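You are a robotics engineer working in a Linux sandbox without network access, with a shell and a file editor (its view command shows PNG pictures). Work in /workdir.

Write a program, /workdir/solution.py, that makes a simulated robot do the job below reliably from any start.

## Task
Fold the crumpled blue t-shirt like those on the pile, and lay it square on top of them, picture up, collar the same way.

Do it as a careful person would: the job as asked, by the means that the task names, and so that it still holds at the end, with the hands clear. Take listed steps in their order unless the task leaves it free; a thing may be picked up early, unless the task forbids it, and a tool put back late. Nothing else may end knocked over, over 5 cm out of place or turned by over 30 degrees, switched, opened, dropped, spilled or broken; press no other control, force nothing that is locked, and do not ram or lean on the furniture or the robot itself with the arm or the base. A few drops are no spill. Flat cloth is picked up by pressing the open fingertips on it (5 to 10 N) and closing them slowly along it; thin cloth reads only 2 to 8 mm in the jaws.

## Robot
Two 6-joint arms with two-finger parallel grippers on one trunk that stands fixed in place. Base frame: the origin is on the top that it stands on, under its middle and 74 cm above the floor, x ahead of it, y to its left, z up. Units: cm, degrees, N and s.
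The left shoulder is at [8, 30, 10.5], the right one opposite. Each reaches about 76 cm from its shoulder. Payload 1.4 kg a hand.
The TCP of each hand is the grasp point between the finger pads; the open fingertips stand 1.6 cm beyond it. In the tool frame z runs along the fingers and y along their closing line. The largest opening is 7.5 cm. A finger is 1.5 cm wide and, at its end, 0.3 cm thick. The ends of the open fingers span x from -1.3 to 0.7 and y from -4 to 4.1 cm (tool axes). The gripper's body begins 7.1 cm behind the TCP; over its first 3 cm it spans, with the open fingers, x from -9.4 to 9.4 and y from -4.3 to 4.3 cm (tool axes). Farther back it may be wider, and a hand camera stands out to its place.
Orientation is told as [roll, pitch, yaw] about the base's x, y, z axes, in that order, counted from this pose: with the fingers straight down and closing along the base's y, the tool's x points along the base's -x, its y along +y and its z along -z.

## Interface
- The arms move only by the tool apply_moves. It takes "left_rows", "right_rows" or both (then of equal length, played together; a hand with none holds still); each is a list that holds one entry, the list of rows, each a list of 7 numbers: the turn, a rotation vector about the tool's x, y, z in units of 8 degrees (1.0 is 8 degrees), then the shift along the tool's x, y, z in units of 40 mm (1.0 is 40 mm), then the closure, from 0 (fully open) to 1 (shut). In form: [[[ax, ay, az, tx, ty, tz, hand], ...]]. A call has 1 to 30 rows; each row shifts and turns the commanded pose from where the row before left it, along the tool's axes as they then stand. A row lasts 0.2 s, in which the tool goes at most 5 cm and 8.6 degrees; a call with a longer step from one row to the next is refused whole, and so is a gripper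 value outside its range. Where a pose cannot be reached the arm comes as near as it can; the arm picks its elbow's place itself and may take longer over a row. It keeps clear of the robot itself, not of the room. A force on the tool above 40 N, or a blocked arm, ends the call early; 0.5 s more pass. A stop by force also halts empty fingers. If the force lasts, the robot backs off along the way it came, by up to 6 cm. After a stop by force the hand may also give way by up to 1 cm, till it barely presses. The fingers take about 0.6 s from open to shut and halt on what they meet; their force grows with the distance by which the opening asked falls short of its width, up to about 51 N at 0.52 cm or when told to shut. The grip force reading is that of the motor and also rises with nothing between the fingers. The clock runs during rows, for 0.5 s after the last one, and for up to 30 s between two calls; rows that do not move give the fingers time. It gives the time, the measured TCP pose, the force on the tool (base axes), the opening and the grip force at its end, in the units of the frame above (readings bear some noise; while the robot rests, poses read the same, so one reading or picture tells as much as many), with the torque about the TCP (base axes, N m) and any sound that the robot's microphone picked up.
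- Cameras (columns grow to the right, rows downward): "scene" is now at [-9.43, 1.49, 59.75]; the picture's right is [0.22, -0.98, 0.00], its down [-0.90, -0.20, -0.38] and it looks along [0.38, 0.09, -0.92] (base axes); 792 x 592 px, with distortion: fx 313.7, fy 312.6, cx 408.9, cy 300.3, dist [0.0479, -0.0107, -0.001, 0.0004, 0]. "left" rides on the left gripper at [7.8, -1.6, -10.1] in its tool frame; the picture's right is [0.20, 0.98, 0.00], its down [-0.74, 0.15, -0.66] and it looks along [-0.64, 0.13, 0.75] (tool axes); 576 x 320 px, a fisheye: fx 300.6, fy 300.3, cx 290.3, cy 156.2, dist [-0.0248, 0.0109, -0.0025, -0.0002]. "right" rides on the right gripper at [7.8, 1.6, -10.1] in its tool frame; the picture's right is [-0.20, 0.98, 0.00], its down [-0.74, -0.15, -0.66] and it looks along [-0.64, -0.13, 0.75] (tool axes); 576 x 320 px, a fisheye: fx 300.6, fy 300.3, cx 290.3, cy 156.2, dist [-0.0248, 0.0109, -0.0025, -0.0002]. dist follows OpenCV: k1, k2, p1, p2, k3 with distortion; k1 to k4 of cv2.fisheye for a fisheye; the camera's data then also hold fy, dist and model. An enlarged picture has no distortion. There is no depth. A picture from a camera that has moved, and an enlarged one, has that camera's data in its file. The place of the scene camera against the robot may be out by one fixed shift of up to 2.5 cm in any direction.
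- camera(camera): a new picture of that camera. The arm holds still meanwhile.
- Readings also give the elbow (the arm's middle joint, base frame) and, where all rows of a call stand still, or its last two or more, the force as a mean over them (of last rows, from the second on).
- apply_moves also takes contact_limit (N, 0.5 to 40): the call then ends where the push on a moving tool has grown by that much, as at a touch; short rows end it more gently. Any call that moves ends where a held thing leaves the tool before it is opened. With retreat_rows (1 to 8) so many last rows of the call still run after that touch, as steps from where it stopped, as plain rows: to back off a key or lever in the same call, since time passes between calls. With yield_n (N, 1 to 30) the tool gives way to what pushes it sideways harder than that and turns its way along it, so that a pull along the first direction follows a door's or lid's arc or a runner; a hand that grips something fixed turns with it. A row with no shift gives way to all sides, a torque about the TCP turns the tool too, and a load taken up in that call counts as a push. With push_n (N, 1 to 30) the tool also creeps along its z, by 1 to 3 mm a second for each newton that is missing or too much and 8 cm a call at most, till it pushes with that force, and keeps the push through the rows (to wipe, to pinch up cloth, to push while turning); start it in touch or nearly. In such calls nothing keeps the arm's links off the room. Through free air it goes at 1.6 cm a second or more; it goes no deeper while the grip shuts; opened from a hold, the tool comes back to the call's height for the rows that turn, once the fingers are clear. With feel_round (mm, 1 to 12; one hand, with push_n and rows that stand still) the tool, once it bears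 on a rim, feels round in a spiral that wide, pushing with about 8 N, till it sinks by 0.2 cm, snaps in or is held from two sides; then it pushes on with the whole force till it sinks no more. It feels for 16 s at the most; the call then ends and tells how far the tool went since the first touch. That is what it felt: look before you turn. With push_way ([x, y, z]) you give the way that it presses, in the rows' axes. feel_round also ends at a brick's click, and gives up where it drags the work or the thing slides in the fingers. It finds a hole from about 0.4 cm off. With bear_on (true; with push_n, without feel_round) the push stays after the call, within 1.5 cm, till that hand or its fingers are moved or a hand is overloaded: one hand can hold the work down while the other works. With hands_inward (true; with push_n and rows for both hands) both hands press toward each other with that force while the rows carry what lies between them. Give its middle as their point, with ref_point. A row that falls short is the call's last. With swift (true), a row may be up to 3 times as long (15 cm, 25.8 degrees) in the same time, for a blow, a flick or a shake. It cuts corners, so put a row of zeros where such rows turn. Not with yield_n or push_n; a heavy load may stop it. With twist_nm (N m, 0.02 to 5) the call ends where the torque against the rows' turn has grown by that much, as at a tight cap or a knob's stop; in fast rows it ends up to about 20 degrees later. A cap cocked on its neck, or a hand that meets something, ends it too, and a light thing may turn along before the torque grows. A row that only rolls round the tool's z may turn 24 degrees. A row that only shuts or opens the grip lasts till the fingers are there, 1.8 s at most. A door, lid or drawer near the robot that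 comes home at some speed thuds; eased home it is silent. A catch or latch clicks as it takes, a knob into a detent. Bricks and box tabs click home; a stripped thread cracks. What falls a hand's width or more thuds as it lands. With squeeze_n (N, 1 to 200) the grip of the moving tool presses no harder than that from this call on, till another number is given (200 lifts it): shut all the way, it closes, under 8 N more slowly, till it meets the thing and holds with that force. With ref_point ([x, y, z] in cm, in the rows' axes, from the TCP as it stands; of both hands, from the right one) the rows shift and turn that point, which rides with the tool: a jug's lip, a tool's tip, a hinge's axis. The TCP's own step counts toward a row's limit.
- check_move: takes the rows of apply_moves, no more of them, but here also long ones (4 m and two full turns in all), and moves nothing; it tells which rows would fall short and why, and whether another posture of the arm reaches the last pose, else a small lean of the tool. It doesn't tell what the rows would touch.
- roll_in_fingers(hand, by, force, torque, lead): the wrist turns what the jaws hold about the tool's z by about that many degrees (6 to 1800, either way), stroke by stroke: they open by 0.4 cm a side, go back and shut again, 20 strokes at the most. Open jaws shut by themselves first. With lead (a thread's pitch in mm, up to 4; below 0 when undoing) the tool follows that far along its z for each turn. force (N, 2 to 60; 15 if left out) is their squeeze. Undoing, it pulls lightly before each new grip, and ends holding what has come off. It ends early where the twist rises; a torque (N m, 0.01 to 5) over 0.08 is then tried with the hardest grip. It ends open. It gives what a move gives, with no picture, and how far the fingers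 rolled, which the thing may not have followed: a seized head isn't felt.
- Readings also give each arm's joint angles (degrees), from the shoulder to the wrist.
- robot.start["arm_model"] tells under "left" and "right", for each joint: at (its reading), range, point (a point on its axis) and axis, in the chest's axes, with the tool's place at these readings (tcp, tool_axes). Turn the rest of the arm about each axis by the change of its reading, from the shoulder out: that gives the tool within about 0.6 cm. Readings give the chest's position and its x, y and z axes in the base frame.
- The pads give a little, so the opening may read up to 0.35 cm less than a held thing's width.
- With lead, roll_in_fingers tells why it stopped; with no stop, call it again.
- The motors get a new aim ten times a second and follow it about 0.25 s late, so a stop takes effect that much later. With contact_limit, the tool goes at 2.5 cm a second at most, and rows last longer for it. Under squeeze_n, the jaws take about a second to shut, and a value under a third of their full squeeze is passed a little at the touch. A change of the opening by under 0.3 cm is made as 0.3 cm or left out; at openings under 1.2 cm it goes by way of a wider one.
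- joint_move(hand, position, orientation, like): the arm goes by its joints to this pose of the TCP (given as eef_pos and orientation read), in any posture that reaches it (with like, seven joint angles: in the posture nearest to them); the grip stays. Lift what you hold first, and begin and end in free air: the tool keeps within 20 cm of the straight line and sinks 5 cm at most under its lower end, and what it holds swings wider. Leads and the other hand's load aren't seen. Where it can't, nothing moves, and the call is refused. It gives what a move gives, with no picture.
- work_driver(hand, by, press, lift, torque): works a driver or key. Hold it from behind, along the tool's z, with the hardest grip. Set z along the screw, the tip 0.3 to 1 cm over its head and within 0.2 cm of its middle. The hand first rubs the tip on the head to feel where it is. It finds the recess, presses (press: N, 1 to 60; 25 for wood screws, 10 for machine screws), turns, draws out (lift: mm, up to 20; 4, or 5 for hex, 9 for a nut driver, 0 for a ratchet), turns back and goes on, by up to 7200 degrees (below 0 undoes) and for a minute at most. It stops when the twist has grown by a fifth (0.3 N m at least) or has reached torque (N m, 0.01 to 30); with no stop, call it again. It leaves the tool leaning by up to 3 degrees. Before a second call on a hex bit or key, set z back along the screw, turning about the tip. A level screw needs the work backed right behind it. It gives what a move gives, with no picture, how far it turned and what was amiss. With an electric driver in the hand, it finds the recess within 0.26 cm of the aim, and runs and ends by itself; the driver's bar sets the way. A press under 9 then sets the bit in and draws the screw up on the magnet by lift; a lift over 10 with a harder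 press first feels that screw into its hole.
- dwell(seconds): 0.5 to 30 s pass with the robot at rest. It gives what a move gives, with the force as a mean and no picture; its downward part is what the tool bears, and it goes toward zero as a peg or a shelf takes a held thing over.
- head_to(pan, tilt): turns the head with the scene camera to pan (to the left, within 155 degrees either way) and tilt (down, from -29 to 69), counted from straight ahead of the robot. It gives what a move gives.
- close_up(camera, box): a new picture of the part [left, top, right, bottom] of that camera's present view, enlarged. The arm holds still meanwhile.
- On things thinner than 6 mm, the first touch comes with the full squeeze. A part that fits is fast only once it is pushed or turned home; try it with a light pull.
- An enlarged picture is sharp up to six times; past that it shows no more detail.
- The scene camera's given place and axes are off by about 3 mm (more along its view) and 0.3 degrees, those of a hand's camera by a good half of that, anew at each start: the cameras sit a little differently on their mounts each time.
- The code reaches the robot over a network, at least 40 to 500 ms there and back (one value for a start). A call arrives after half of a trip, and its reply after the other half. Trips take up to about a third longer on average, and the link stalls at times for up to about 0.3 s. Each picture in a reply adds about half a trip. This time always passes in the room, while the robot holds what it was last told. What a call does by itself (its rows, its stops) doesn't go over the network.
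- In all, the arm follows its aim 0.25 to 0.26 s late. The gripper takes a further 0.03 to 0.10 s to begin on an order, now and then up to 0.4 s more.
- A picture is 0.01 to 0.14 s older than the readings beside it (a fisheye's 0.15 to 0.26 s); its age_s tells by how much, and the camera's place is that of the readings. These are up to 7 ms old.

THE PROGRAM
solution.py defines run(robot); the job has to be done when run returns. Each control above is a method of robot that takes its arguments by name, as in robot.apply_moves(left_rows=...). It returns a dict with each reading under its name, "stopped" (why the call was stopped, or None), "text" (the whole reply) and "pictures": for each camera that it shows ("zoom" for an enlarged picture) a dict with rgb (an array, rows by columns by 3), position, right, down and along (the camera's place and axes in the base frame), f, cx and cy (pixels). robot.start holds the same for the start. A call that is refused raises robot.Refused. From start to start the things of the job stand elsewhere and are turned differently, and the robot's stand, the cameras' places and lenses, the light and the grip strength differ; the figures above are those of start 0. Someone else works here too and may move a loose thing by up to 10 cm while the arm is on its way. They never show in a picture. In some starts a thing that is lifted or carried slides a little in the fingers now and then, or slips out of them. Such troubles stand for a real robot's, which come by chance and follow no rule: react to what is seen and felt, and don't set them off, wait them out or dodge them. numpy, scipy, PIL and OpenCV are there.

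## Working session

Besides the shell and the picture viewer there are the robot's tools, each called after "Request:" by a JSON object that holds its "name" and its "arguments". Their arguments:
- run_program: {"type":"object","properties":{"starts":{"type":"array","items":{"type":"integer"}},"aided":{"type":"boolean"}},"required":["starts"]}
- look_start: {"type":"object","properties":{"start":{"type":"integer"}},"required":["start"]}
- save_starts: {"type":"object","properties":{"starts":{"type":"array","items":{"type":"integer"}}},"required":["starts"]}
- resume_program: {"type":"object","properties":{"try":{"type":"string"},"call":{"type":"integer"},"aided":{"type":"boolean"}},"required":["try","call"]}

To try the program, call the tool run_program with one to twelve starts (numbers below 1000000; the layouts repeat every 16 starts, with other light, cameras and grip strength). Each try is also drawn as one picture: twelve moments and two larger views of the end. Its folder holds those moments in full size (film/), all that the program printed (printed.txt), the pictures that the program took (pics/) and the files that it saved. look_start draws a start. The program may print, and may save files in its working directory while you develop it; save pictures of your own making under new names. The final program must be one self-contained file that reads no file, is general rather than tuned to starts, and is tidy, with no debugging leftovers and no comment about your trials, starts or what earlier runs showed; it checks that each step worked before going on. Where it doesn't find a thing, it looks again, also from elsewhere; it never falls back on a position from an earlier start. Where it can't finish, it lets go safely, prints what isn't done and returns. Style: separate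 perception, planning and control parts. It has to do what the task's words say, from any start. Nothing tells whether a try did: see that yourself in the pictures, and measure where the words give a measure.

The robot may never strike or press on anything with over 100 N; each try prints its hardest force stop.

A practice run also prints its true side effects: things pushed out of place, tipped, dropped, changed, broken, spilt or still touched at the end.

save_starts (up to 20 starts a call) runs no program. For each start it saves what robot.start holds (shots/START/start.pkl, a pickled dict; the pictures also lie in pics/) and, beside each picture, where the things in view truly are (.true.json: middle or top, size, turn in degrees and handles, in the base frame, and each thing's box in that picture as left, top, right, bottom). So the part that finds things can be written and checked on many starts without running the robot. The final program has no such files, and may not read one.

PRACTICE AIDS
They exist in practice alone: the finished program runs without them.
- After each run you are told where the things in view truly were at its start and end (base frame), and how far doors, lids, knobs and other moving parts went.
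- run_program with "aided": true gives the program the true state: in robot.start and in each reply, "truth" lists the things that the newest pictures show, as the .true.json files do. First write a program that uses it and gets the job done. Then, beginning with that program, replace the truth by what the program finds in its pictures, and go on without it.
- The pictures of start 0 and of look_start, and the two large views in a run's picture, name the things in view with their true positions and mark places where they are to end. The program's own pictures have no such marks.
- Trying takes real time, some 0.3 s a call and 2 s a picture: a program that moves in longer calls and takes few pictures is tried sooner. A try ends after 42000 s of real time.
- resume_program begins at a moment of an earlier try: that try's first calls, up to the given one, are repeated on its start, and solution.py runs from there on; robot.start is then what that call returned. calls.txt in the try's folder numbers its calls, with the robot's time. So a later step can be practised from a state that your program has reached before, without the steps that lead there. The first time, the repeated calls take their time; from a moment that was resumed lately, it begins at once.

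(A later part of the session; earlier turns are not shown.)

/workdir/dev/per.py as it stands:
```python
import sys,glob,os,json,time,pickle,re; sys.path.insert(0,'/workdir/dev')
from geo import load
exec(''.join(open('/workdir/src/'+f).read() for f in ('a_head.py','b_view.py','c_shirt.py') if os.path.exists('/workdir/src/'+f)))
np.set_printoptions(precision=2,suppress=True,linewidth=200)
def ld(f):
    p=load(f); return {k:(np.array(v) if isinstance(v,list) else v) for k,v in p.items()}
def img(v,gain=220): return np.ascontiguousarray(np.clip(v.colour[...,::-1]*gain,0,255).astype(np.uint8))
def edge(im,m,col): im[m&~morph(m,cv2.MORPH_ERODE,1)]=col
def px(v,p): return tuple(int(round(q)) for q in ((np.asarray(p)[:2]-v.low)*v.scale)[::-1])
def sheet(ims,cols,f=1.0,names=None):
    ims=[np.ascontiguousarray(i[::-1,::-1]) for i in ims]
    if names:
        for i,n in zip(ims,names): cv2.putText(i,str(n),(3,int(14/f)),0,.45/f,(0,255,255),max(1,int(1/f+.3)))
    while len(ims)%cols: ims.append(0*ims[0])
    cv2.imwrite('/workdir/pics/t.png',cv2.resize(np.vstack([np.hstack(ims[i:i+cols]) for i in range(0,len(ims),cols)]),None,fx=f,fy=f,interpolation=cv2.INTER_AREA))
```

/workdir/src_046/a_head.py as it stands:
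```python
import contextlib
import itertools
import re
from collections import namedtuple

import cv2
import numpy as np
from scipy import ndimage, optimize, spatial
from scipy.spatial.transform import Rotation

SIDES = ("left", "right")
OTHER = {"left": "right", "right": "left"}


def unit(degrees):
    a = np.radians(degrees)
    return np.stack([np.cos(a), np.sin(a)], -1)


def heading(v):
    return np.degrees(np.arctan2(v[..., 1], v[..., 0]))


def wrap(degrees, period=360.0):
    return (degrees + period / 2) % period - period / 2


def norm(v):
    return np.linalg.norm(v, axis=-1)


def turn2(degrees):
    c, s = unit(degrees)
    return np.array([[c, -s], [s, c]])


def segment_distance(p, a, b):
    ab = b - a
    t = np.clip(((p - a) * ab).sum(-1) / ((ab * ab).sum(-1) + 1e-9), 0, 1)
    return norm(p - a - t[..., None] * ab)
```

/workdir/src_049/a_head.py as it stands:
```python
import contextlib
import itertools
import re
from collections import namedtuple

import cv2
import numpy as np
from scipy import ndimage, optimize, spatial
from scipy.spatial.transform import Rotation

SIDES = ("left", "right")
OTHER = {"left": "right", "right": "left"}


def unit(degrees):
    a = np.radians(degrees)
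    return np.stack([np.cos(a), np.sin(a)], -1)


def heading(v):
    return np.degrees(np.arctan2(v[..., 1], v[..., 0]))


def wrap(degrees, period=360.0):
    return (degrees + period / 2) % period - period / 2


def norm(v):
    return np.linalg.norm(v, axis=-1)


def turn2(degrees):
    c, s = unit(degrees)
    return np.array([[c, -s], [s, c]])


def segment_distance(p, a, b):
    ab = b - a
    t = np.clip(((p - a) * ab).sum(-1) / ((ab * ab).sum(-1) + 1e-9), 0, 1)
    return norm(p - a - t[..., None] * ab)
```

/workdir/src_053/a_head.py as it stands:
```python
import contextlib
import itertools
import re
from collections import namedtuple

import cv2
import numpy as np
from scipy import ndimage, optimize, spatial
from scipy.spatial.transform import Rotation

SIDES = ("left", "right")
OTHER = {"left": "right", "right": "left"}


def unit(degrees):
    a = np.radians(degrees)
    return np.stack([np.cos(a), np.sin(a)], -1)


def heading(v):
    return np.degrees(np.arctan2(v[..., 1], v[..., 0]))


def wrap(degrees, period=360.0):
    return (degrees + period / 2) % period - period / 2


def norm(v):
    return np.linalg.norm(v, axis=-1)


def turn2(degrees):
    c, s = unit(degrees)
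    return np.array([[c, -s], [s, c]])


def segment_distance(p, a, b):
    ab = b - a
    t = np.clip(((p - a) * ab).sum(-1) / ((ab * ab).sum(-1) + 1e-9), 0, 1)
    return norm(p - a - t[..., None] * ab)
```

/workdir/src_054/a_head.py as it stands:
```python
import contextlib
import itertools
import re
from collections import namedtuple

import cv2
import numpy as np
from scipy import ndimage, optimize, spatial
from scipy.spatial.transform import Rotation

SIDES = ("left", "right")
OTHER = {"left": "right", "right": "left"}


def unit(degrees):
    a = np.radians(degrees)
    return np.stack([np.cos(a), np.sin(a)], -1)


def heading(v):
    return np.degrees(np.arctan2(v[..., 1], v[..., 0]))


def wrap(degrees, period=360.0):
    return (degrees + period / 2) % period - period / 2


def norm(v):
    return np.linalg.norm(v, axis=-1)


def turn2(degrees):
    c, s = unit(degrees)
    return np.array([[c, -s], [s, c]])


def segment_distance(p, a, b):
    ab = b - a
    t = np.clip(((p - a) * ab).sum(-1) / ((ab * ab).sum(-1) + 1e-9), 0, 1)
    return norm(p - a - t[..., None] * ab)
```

View /workdir/pics/t.png

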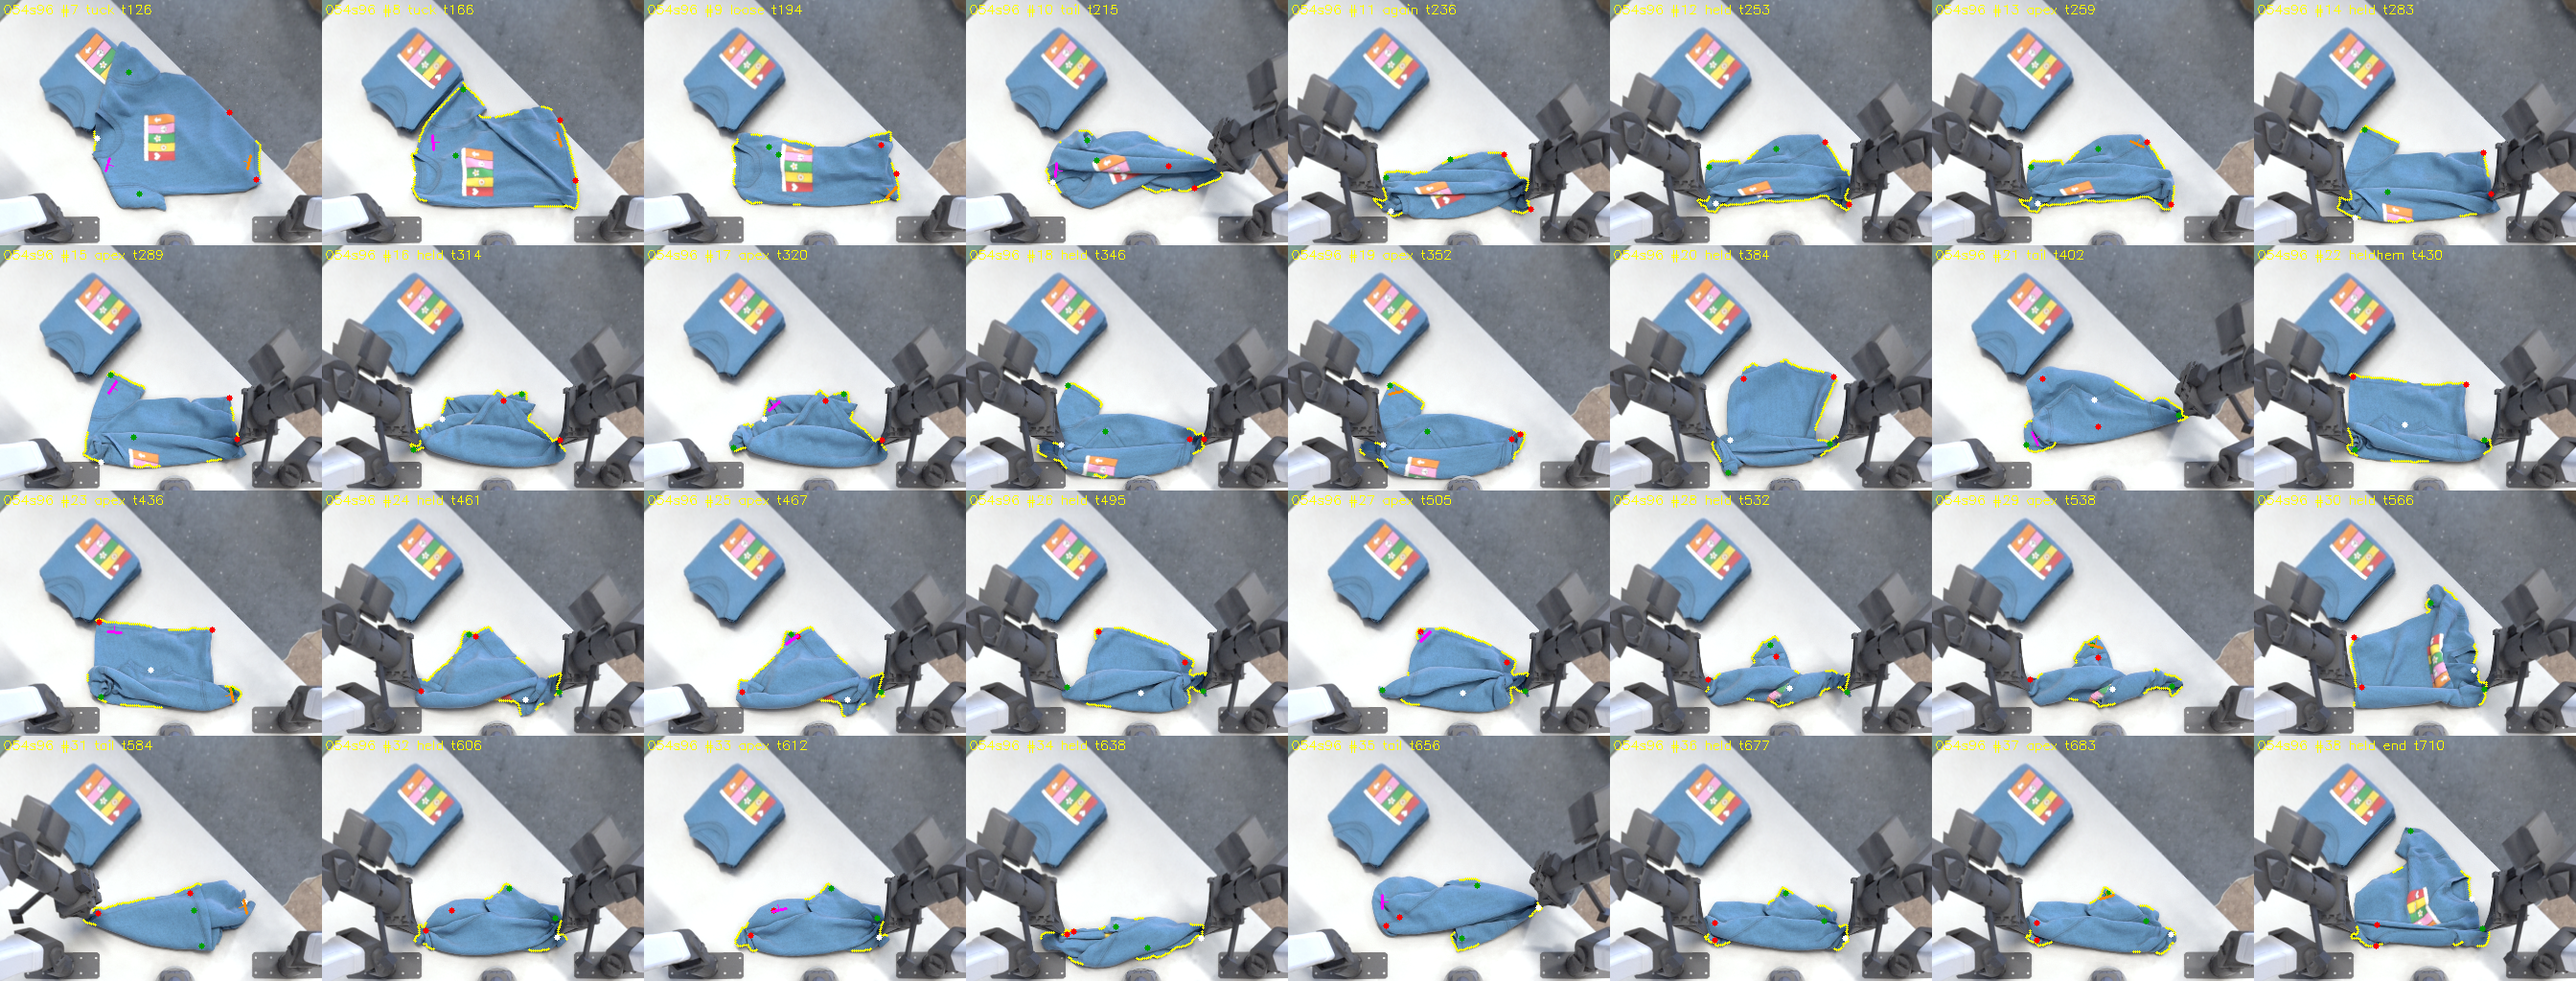

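```bash
cd /workdir; python3 dev/see.py 8 4 054_start112:9,10,11,12,13,14,15,16,17,18,19,20,21,22,23,24,25,26,27,28,29,30,31,32 054_start104:1 054_start105:7,8,9,10,11,12,13; cp pics/t.png pics/t2.png; python3 dev/see.py 8 4 054_start105:14,15,16,17,18,19,20,21,22,23,24,25,26,27,28,29 054_start92:13,14,15,16,17,18,19,20,21,22,23,24,25,27,28,29
```

```text
(no output)
```

View /workdir/pics/t2.png

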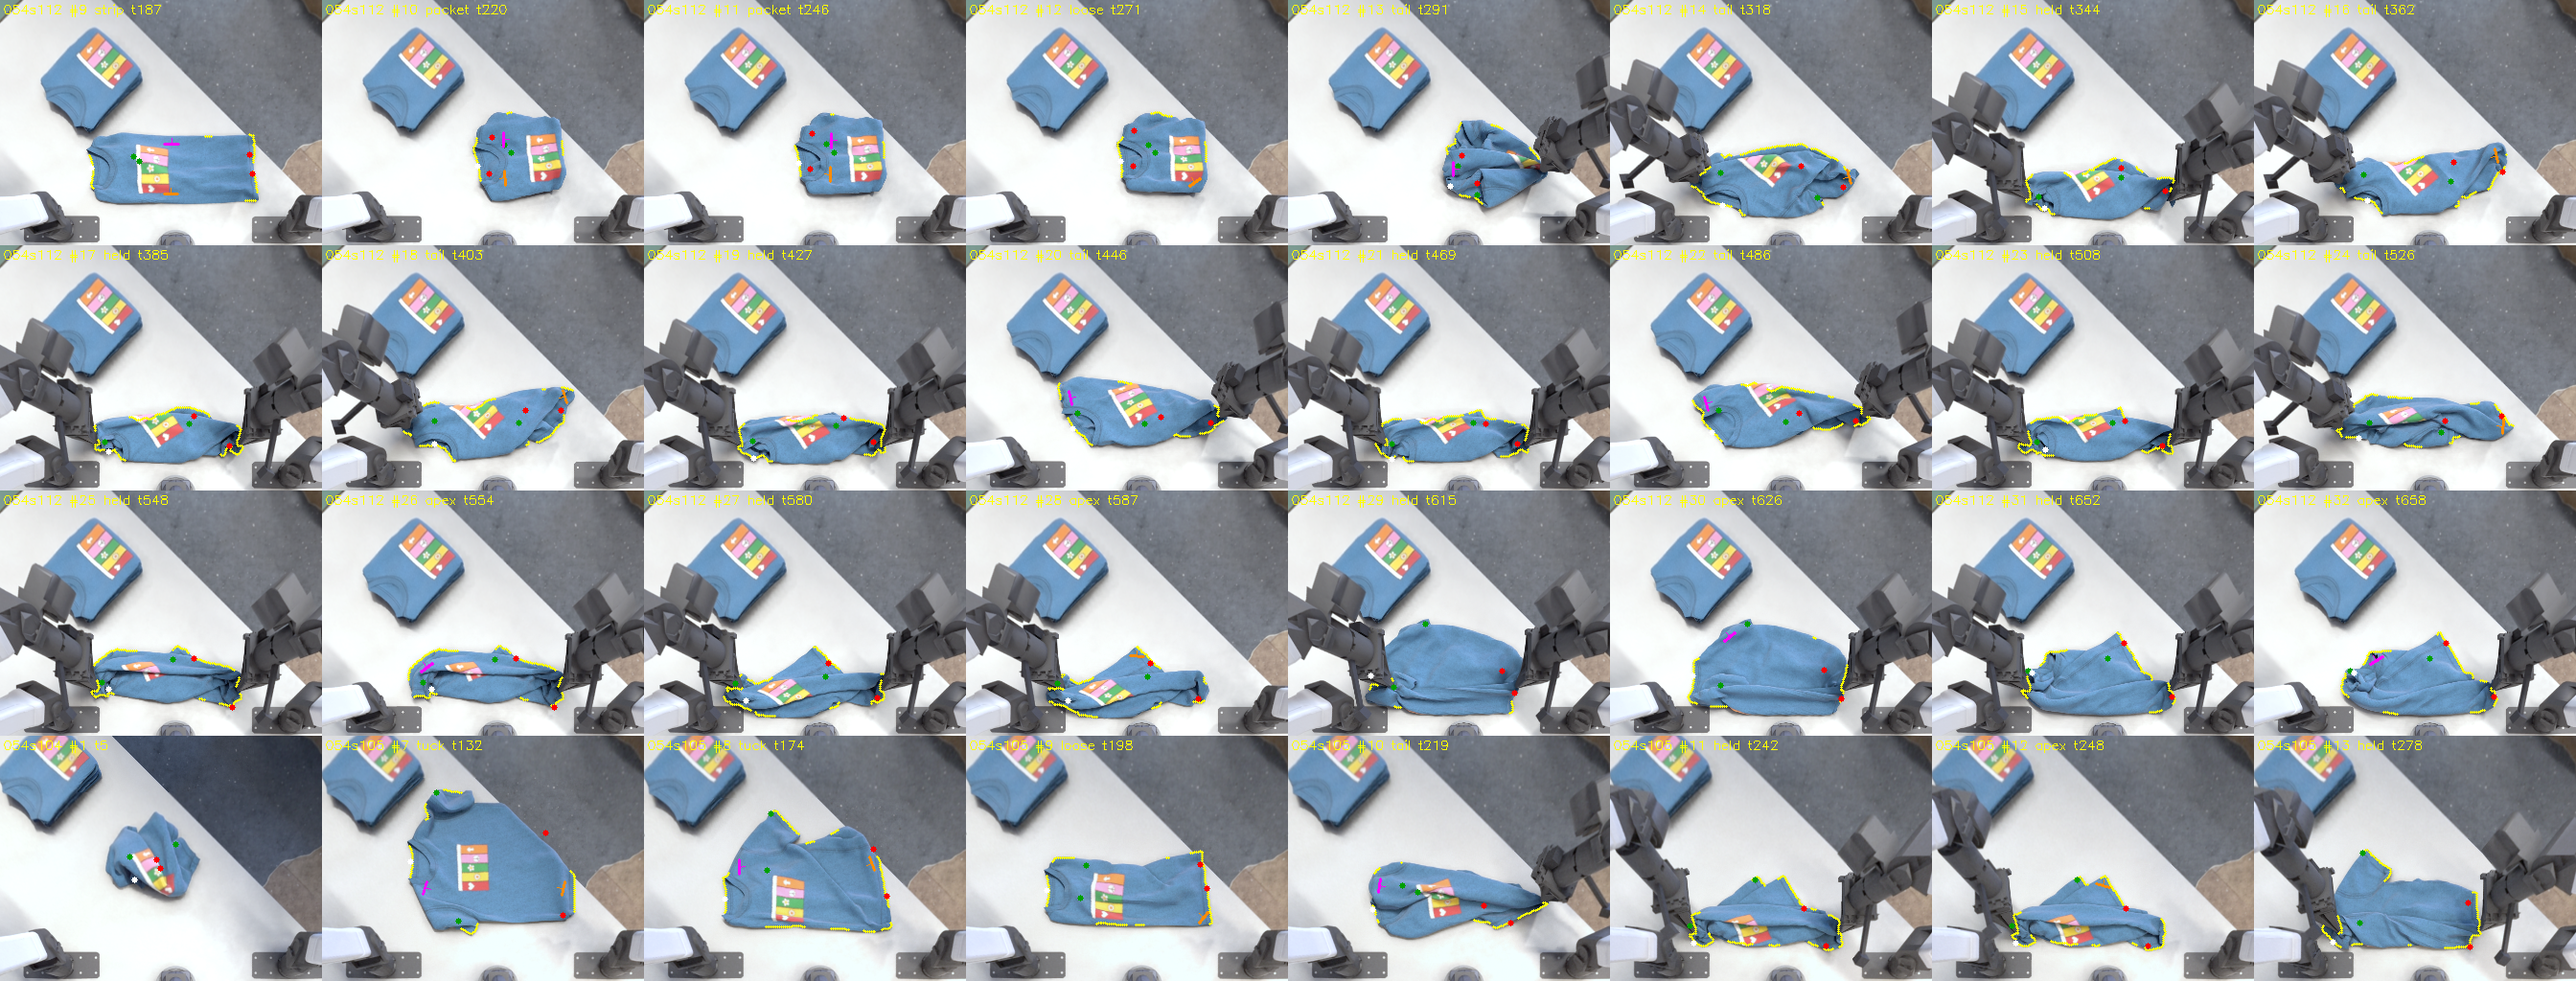

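View /workdir/pics/t.png

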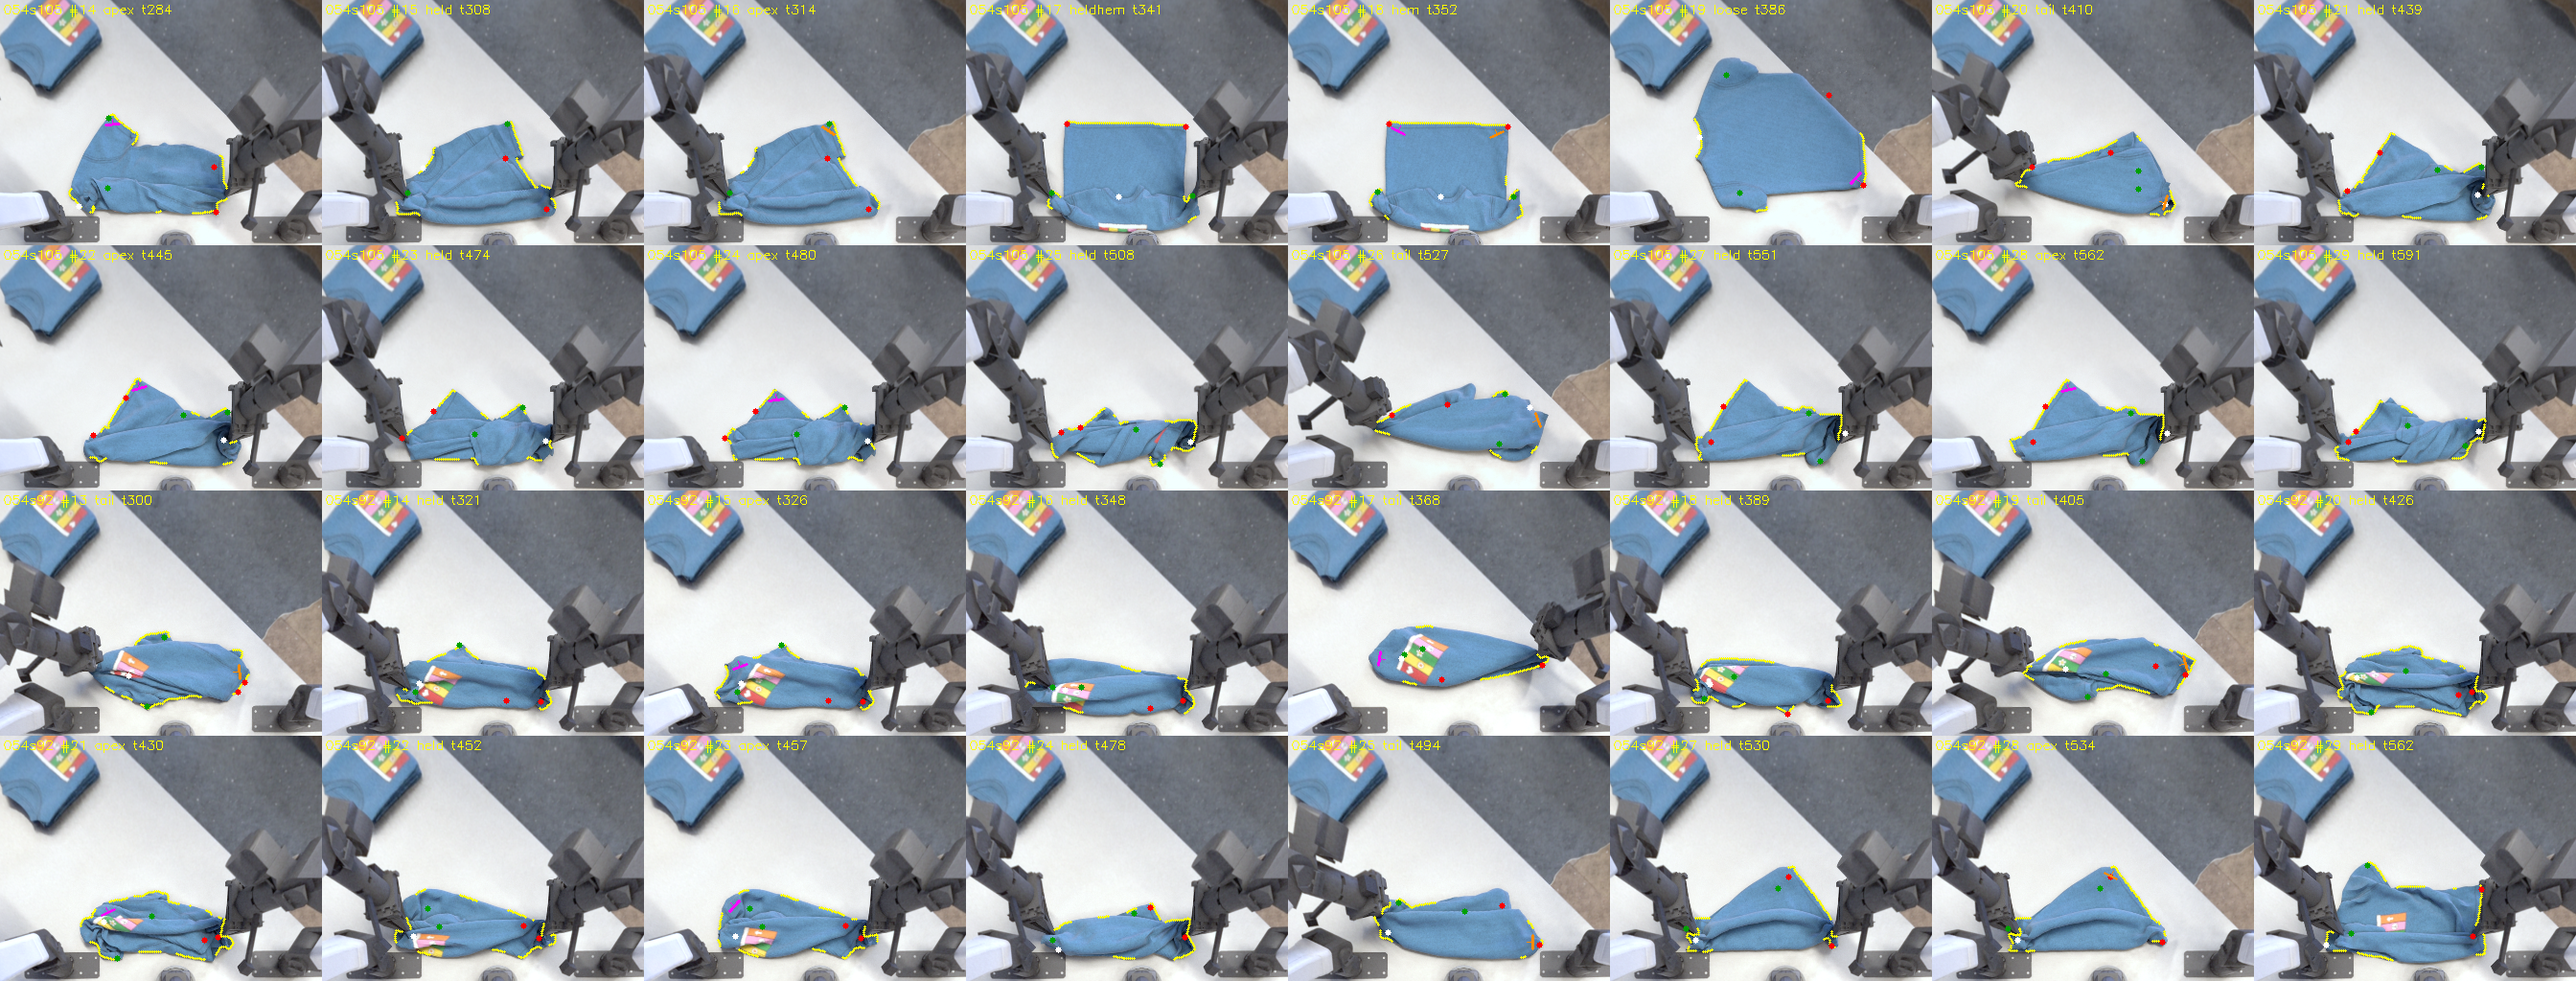

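```bash
cd /workdir; ls; wc -l src/*; cat dev/mk.sh
```

```text
__pycache__
dev
pics
runs
shots
solution.py
src
src_026
src_030
src_035
src_037
src_038
src_039
src_040
src_041
src_045
src_046
src_049
src_053
src_054
src_old
start0
   42 src/a_head.py
  201 src/b_view.py
  193 src/c_shirt.py
  181 src/d_motion.py
  327 src/d_steps.py
  273 src/e_control.py
  326 src/g_job.py
 1543 total
#!/bin/bash
# mk.sh limit [extra.py] [try]
cd /workdir/dev
{ cat ../src/a_head.py ../src/b_view.py ../src/c_shirt.py ../src/d_motion.py ../src/d_steps.py ../src/e_control.py ../src/g_job.py devtools.py; echo "STEPS = 40"; echo "LIMIT = $1"
if [ -n "$3" ]; then echo "STATES = {"; cat ../runs/$3/states.txt; echo "}"
python3 - <<PY
import pickle,numpy as np,glob
n="$3".split('_')[1]
f=sorted(glob.glob('../runs/$3/look01.pkl'))[0]
print("OLD_PILE =", {k:(v.tolist() if isinstance(v,np.ndarray) else float(v)) for k,v in pickle.load(open(f,'rb'))['pile'].items()})
print("OLD_EDGE =", pickle.load(open(f,'rb'))['edge'].tolist())
PY
fi; if [ -n "$2" ]; then cat $2; fi; } > ../solution.py; python3 -m py_compile ../solution.py; date
```

```bash
cd /workdir; cat src/a_head.py src/g_job.py
```

```text
import contextlib
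import itertools
import re
from collections import namedtuple

import cv2
import numpy as np
from scipy import ndimage, optimize, spatial
from scipy.spatial.transform import Rotation

SIDES = ("left", "right")
OTHER = {"left": "right", "right": "left"}


def unit(degrees):
    a = np.radians(degrees)
    return np.stack([np.cos(a), np.sin(a)], -1)


def heading(v):
    return np.degrees(np.arctan2(v[..., 1], v[..., 0]))


def wrap(degrees, period=360.0):
    return (degrees + period / 2) % period - period / 2


def norm(v):
    return np.linalg.norm(v, axis=-1)


def turn2(degrees):
    c, s = unit(degrees)
    return np.array([[c, -s], [s, c]])


def segment_distance(p, a, b):
    ab = b - a
    t = np.clip(((p - a) * ab).sum(-1) / ((ab * ab).sum(-1) + 1e-9), 0, 1)
    return norm(p - a - t[..., None] * ab)


# ======================================================================
# Control: the job
# ======================================================================

class Job:
    """Looks at the shirt, does the step that its state calls for, and looks again."""

    AREA = (0, -42), (88, 52)
    VIEWS = (0, 58), (8, 64), (-8, 54)
    STRIP_WIDTH = 17.4
    FULL_TRAIL = 39.0
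    THICK = 0.62
    BOTH_LAYERS = 0.255
    ALL_LAYERS = 0.55
    WAIST_CREEP = {"left": (0.0, 0.0), "right": (0.3, 0.2)}
    LAST_RESTART, LAST_STEP = 1100.0, 1700.0

    def __init__(self, robot):
        self.eye, self.room = Eye(robot), Room()
        motion = MotionPlanner(robot.start, self.room)
        self.hands, self.steps, self.stacking = Hands(robot, motion), CreasePlanner(motion), StackPlanner(motion)
        self.stage, self.ends, self.undone = "heap", None, ["the shirt is not folded and on the pile"]
        self.regrasps = self.swaps = self.misses = 0
        self.hangings = dict.fromkeys(SIDES, 0)

    def survey(self):
        """Finds the camera's true place, the table and the pile. Returns whether it did."""
        self.hands.park()
        for pose in self.VIEWS:
            self.eye.aim(*pose)
            if self.eye.calibrate():
                picture = self.eye.shoot(*self.AREA)
                self.room.table = self.room.table or Table(picture)
                self.room.pile = find_pile(TopView(picture, self.room.table, *self.AREA, 5, 0.0))
                if self.room.pile:
                    log("   pile", self.room.pile.centre, self.room.pile.up, self.room.pile.height, self.room.pile.misfit)  # DEV
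                    return True
        return False

    def slide_pile(self, centre, up):
        """Slides the pile, push by push, to this place and heading. Returns whether it is then seen there."""
        if not self.survey():
            return False
        planner = PushPlanner(self.hands.planner, centre, up)
        for _ in range(12):
            push = planner.push()
            if push is None:
                break
            side, approach, forward, leave = push
            with contextlib.suppress(Setback):
                self.hands.move({side: approach}, speed=18)
                self.room.pile = None
                self.hands.move({side: forward}, speed=7)
                self.hands.move({side: leave}, speed=12)
            if not self.survey():
                return False
        return planner.error(planner.state()) < 1

    def shirt_in(self, view):
        return next(iter(view.patches(view.cloth & ~self.room.pile.hides(view.xy, 0.8), 50)), None)

    def look(self):
        """Finds the pile again, and the shirt on the table; if need be, from other poses of the head."""
        for attempt, pose in enumerate(self.VIEWS):
            if attempt:
                self.eye.aim(*pose)
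            view = TopView(self.eye.shoot(*self.AREA), self.room.table, *self.AREA, 5, 0.0)
            self.room.pile = find_pile(view, self.room.pile) or self.room.pile
            cloth = self.shirt_in(view)
            if cloth is not None:
                low, high = view.xy[cloth].min(0) - 3, view.xy[cloth].max(0) + 3
                view = TopView(self.eye.shoot(low, high), self.room.table, low, high, 10, 0.4)
                cloth = self.shirt_in(view)
            if cloth is not None:
                sight = Sight(view, cloth, self.room)
                keep(self, sight)  # DEV
                self.confirm_holds(sight)
                return sight
        raise Setback("the shirt is not in view")

    def confirm_holds(self, sight):
        """Opens a hand that feels full although the shirt is seen to lie elsewhere."""
        empty = [side for side in self.held() if norm(sight.outline.points - self.places()[side]).min() > 8]
        if empty:
            self.let_go(empty)
            raise Setback("a hand has lost the shirt")

    def places(self):
        return {side: self.hands.pose[side][:2] for side in SIDES}

    def held(self):
        return [side for side in SIDES if self.hands.holds(side)]

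    def let_go(self, sides=SIDES, away=(0.0, 0.0)):
        self.hands.release(sides, away=away)
        self.hands.park(sides)

    def take(self, grasps, width, thinnest=None, thickest=2.5):
        """Pinches the cloth and returns the places held. Where that fails, the hands let go and avoid these places next time."""
        try:
            places = self.hands.pinch(grasps, width, thinnest or {})
            if max(self.hands.width(side) for side in grasps) > thickest:
                raise Setback("the fingers caught too many layers")
        except Setback:
            self.steps.failed += [xy for xy, _ in grasps.values()]
            self.hands.release(list(grasps))
            raise
        self.steps.failed.clear()
        self.hangings.update(dict.fromkeys(grasps, 0))
        return places

    def draw_out(self, side):
        """Draws the shirt out by the held end and takes the opposite end. A poor hold is then given up for the new one."""
        self.stage, self.regrasps = "heap", 0
        hang, lay = self.steps.trail(side, self.hands.pose[side])
        self.hands.move(hang, rest=3)
        self.hands.confirm([side])
        self.hands.move(lay, speed=18)
        self.hands.confirm([side])
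        sight, held = self.look(), self.places()[side]
        grasp = self.steps.tail(OTHER[side], sight, held)
        mark(self, "tail", {OTHER[side]: grasp})  # DEV
        log("   trail", norm(sight.outline.points - held).max(), norm(grasp[0] - held))  # DEV
        self.take({OTHER[side]: grasp}, 3.2)
        poor = norm(sight.outline.points - held).max() < self.FULL_TRAIL or self.hands.width(side) > self.THICK
        self.swaps = (self.swaps + 1) % 3 if poor else 0
        if self.swaps:
            self.let_go([side])

    def show_tail(self, lower):
        """Lets the shirt hang between the hands, lays it so that its lower edge shows, and looks at it."""
        self.hands.move(self.steps.hang(self.places()), speed=20)
        self.hands.stretch(44.0)
        self.hands.confirm()
        self.hands.move(self.steps.show_tail(norm(self.places()["left"] - self.places()["right"]), lower), speed=16)
        self.hands.confirm()
        return self.look()

    def hang_out(self):
        """Shows the lower edge. If that is the hem, both hands let go for it; else one hand does, for a better hold."""
        self.stage, sight = "heap", self.show_tail(0)
        hem = sight.hem(whole=False)
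        if hem is not None and hem[:, 0].min() < 21.5:
            mark(self, "again", {})  # DEV
            sight = self.show_tail(min(25.5 - hem[:, 0].min(), 6))
            hem = sight.hem(whole=False)
        ends, self.regrasps = self.places(), self.regrasps + 1
        self.hangings = {side: count + 1 for side, count in self.hangings.items()}
        fruitless = [side for side in SIDES if self.hangings[side] >= 3][:1]
        mark(self, "held" if hem is None else "heldhem", {})  # DEV
        log("   depth", self.steps.depth(sight, ends).max(), hem)  # DEV
        if hem is not None:
            self.let_go()
        elif self.steps.depth(sight, ends).max() > 11 and self.regrasps < 5:
            self.let_go(fruitless or [OTHER[self.steps.keeper(sight, ends)]])
        else:
            return self.let_go(fruitless or [max(SIDES, key=self.hands.width)])
        self.ends = ends

    def spread(self, grasps):
        hang, lay = self.steps.spread(self.take(grasps, 3.2))
        self.hands.move(hang, speed=18, rest=3)
        self.hands.confirm()
        self.hands.move(lay, speed=15)
        self.stage, self.misses = "laid out", 0
        self.let_go()

    def tuck(self, grasps, first):
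        places = self.take(grasps, 4.6, {"right": self.BOTH_LAYERS})
        hang, lay, away = self.steps.tuck(places, self.STRIP_WIDTH, first)
        self.hands.move(hang, speed=14, rest=2)
        self.hands.confirm()
        self.hands.move(lay, speed=10)
        self.let_go(away=away)

    def halve(self, strip):
        grasps = self.steps.waist_grasps(strip)
        mark(self, "strip", grasps)  # DEV
        self.take({side: (xy - self.WAIST_CREEP[side], attitude) for side, (xy, attitude) in grasps.items()}, 7.0, dict.fromkeys(SIDES, self.BOTH_LAYERS))
        lift, roll = self.steps.halve(strip)
        self.hands.move(lift, speed=12, slack=(14, 11, 24), clearances=CLEARANCES[1:])
        self.hands.confirm()
        self.hands.move(roll, speed=10, slack=(14, 11, 24), clearances=CLEARANCES[1:])
        self.hands.release(width=3.0)
        self.hands.move({side: [goal(xy - back * unit(strip.up), self.hands.pose[side][2] + rise) for back, rise in ((0.6, 1.8), (4, 3.5))]
                         for side, xy in self.places().items()}, speed=10)
        self.hands.park()

    def clamp(self, packet, bite):
        """Takes the packet by its sides. Where the hands miss some of its layers, they let go again."""
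        clamps = self.stacking.clamps(packet, bite)
        mark(self, "packet", clamps)  # DEV
        self.misses += 1
        try:
            self.hands.clamp(clamps)
            if min(self.hands.width(side) for side in SIDES) < self.ALL_LAYERS:
                raise Setback("the fingers missed some layers of the packet")
        except Setback:
            self.hands.unclamp()
            raise

    def stack(self, packet):
        """Lays the packet on the pile and smooths it."""
        bite = self.stacking.bite(packet, self.misses)
        self.clamp(packet, bite)
        lift, carry, lay = self.stacking.stack(packet, bite)
        self.hands.move(lift, speed=12, rest=2)
        self.hands.confirm()
        self.hands.move(carry, speed=16, rest=3)
        self.hands.confirm()
        self.hands.move(lay, speed=11, rest=2)
        self.stage = "stacked"
        self.hands.unclamp()
        self.hands.move({side: [goal(z=self.room.pile.height + 9)] for side in SIDES}, speed=12)
        for ways in self.stacking.strokes():
            self.hands.stroke(ways)
        self.hands.move({side: [goal(z=self.room.pile.height + 13)] for side in SIDES})
        self.hands.park()

    def review(self):
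        """Checks the shirt on the pile. One that does not lie well within the limits is taken off again, while there is time to fold it anew."""
        pile = self.room.pile
        low, high = pile.centre - 22, pile.centre + 22
        self.eye.shoot(*self.AREA)  # DEV
        stacked = Stacked(TopView(self.eye.shoot(low, high), self.room.table, low, high, 10, pile.height + FOLDED_HEIGHT), pile)
        keep(self, None); mark(self, "review", {}); log("   fault", stacked.fault(0.7), vars(stacked), vars(stacked.print)); inspect(self)  # DEV
        time_used = self.hands.reading["t"] / self.LAST_RESTART
        if time_used < 1 and stacked.fault(0.7 + 0.3 * time_used ** 2):
            side, grasp = self.steps.off_pile()
            mark(self, "off", {side: grasp})  # DEV
            self.take({side: grasp}, 3.5)
            self.stage = "heap"
        else:
            self.stage, fault = "over", stacked.fault(1.0)
            self.undone = [f"the shirt is on the pile, but {fault}"] if fault else []

    def fold(self, sight):
        """Does the next step of the folding, if the shirt lies well for one. Returns whether it did."""
        figure = Figure(sight)
        strip = figure.strip(self.STRIP_WIDTH)
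        if strip:
            self.halve(strip)
            return True
        packet = figure.near is None and self.misses < 2 and figure.packet()
        if packet:
            self.stack(packet)
            return True
        line = figure.fold_line()
        grasps = line and self.steps.fold_grasps(line, figure.near is None)
        if grasps:
            mark(self, "tuck", grasps)  # DEV
            self.tuck(grasps, figure.near is None)
        return bool(grasps)

    def advance(self):
        """Does the one step that the hands' holds and the shirt's look call for."""
        held, ends, self.ends = self.held(), self.ends, None
        if len(held) == 2:
            return self.hang_out()
        if held and not ends:
            return self.draw_out(held[0])
        if self.stage == "stacked":
            return self.review()
        sight = self.look()
        if not held and sight.print.whole and self.fold(sight):
            return
        hem = sight.hem()
        grasps = hem is not None and not self.steps.failed and self.steps.hem_grasps(hem)
        if grasps:
            mark(self, "hem", grasps)  # DEV
            return self.let_go(held) if held else self.spread(grasps)
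        if ends:
            grasps = self.steps.apex(sight, ends, held)
            mark(self, "apex", grasps)  # DEV
            return self.take(grasps, 3.2)
        side, grasp = self.steps.loose_end(sight, self.stage == "laid out")
        mark(self, "loose", {side: grasp})  # DEV
        self.take({side: grasp}, 3.5, thickest=2.5 if self.steps.failed or self.stage != "heap" else self.THICK)

    def recover(self, again):
        """After a setback the empty hands go out of the way; after two in a row, both hands put down what they hold."""
        held = self.held() if again else []
        if held:
            self.hands.lower(held)
        sides = [side for side in SIDES if again or self.stage == "stacked" or not self.hands.holds(side)]
        if sides:
            self.let_go(sides)

    def work(self):
        setbacks = 0
        while self.stage != "over" and self.hands.reading["t"] < self.LAST_STEP and setbacks < 8:
            if enough(self): mark(self, "end", {}); return  # DEV
            try:
                if setbacks:
                    self.recover(setbacks > 1)
                self.advance()
                setbacks = 0
            except Setback as setback:
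                log("SETBACK", setback)  # DEV
                setbacks += 1
        if self.stage != "over":
            with contextlib.suppress(Setback):
                self.recover(True)

    def do(self):
        """Does the whole job. A pile that stands badly is slid to a handy place for the while."""
        if not self.survey():
            return self.undone.append("the pile of folded shirts was not found")
        home = self.room.pile
        if self.stacking.pile_is_handy():
            return self.work()
        self.slide_pile(*PushPlanner.HANDY_PLACE)
        if self.room.pile and self.stacking.pile_is_handy():
            self.work()
        if not self.slide_pile(home.centre, home.up):
            self.undone.append("the pile was not seen back in its place")


def run(robot):
    job = Job(robot)
    restore(job)  # DEV
    try:
        job.do()
    except Setback as setback:
        job.undone.append(str(setback))
    print(f"Not done: {'; '.join(job.undone)}." if job.undone else "Done: the shirt lies folded on the pile.")
```

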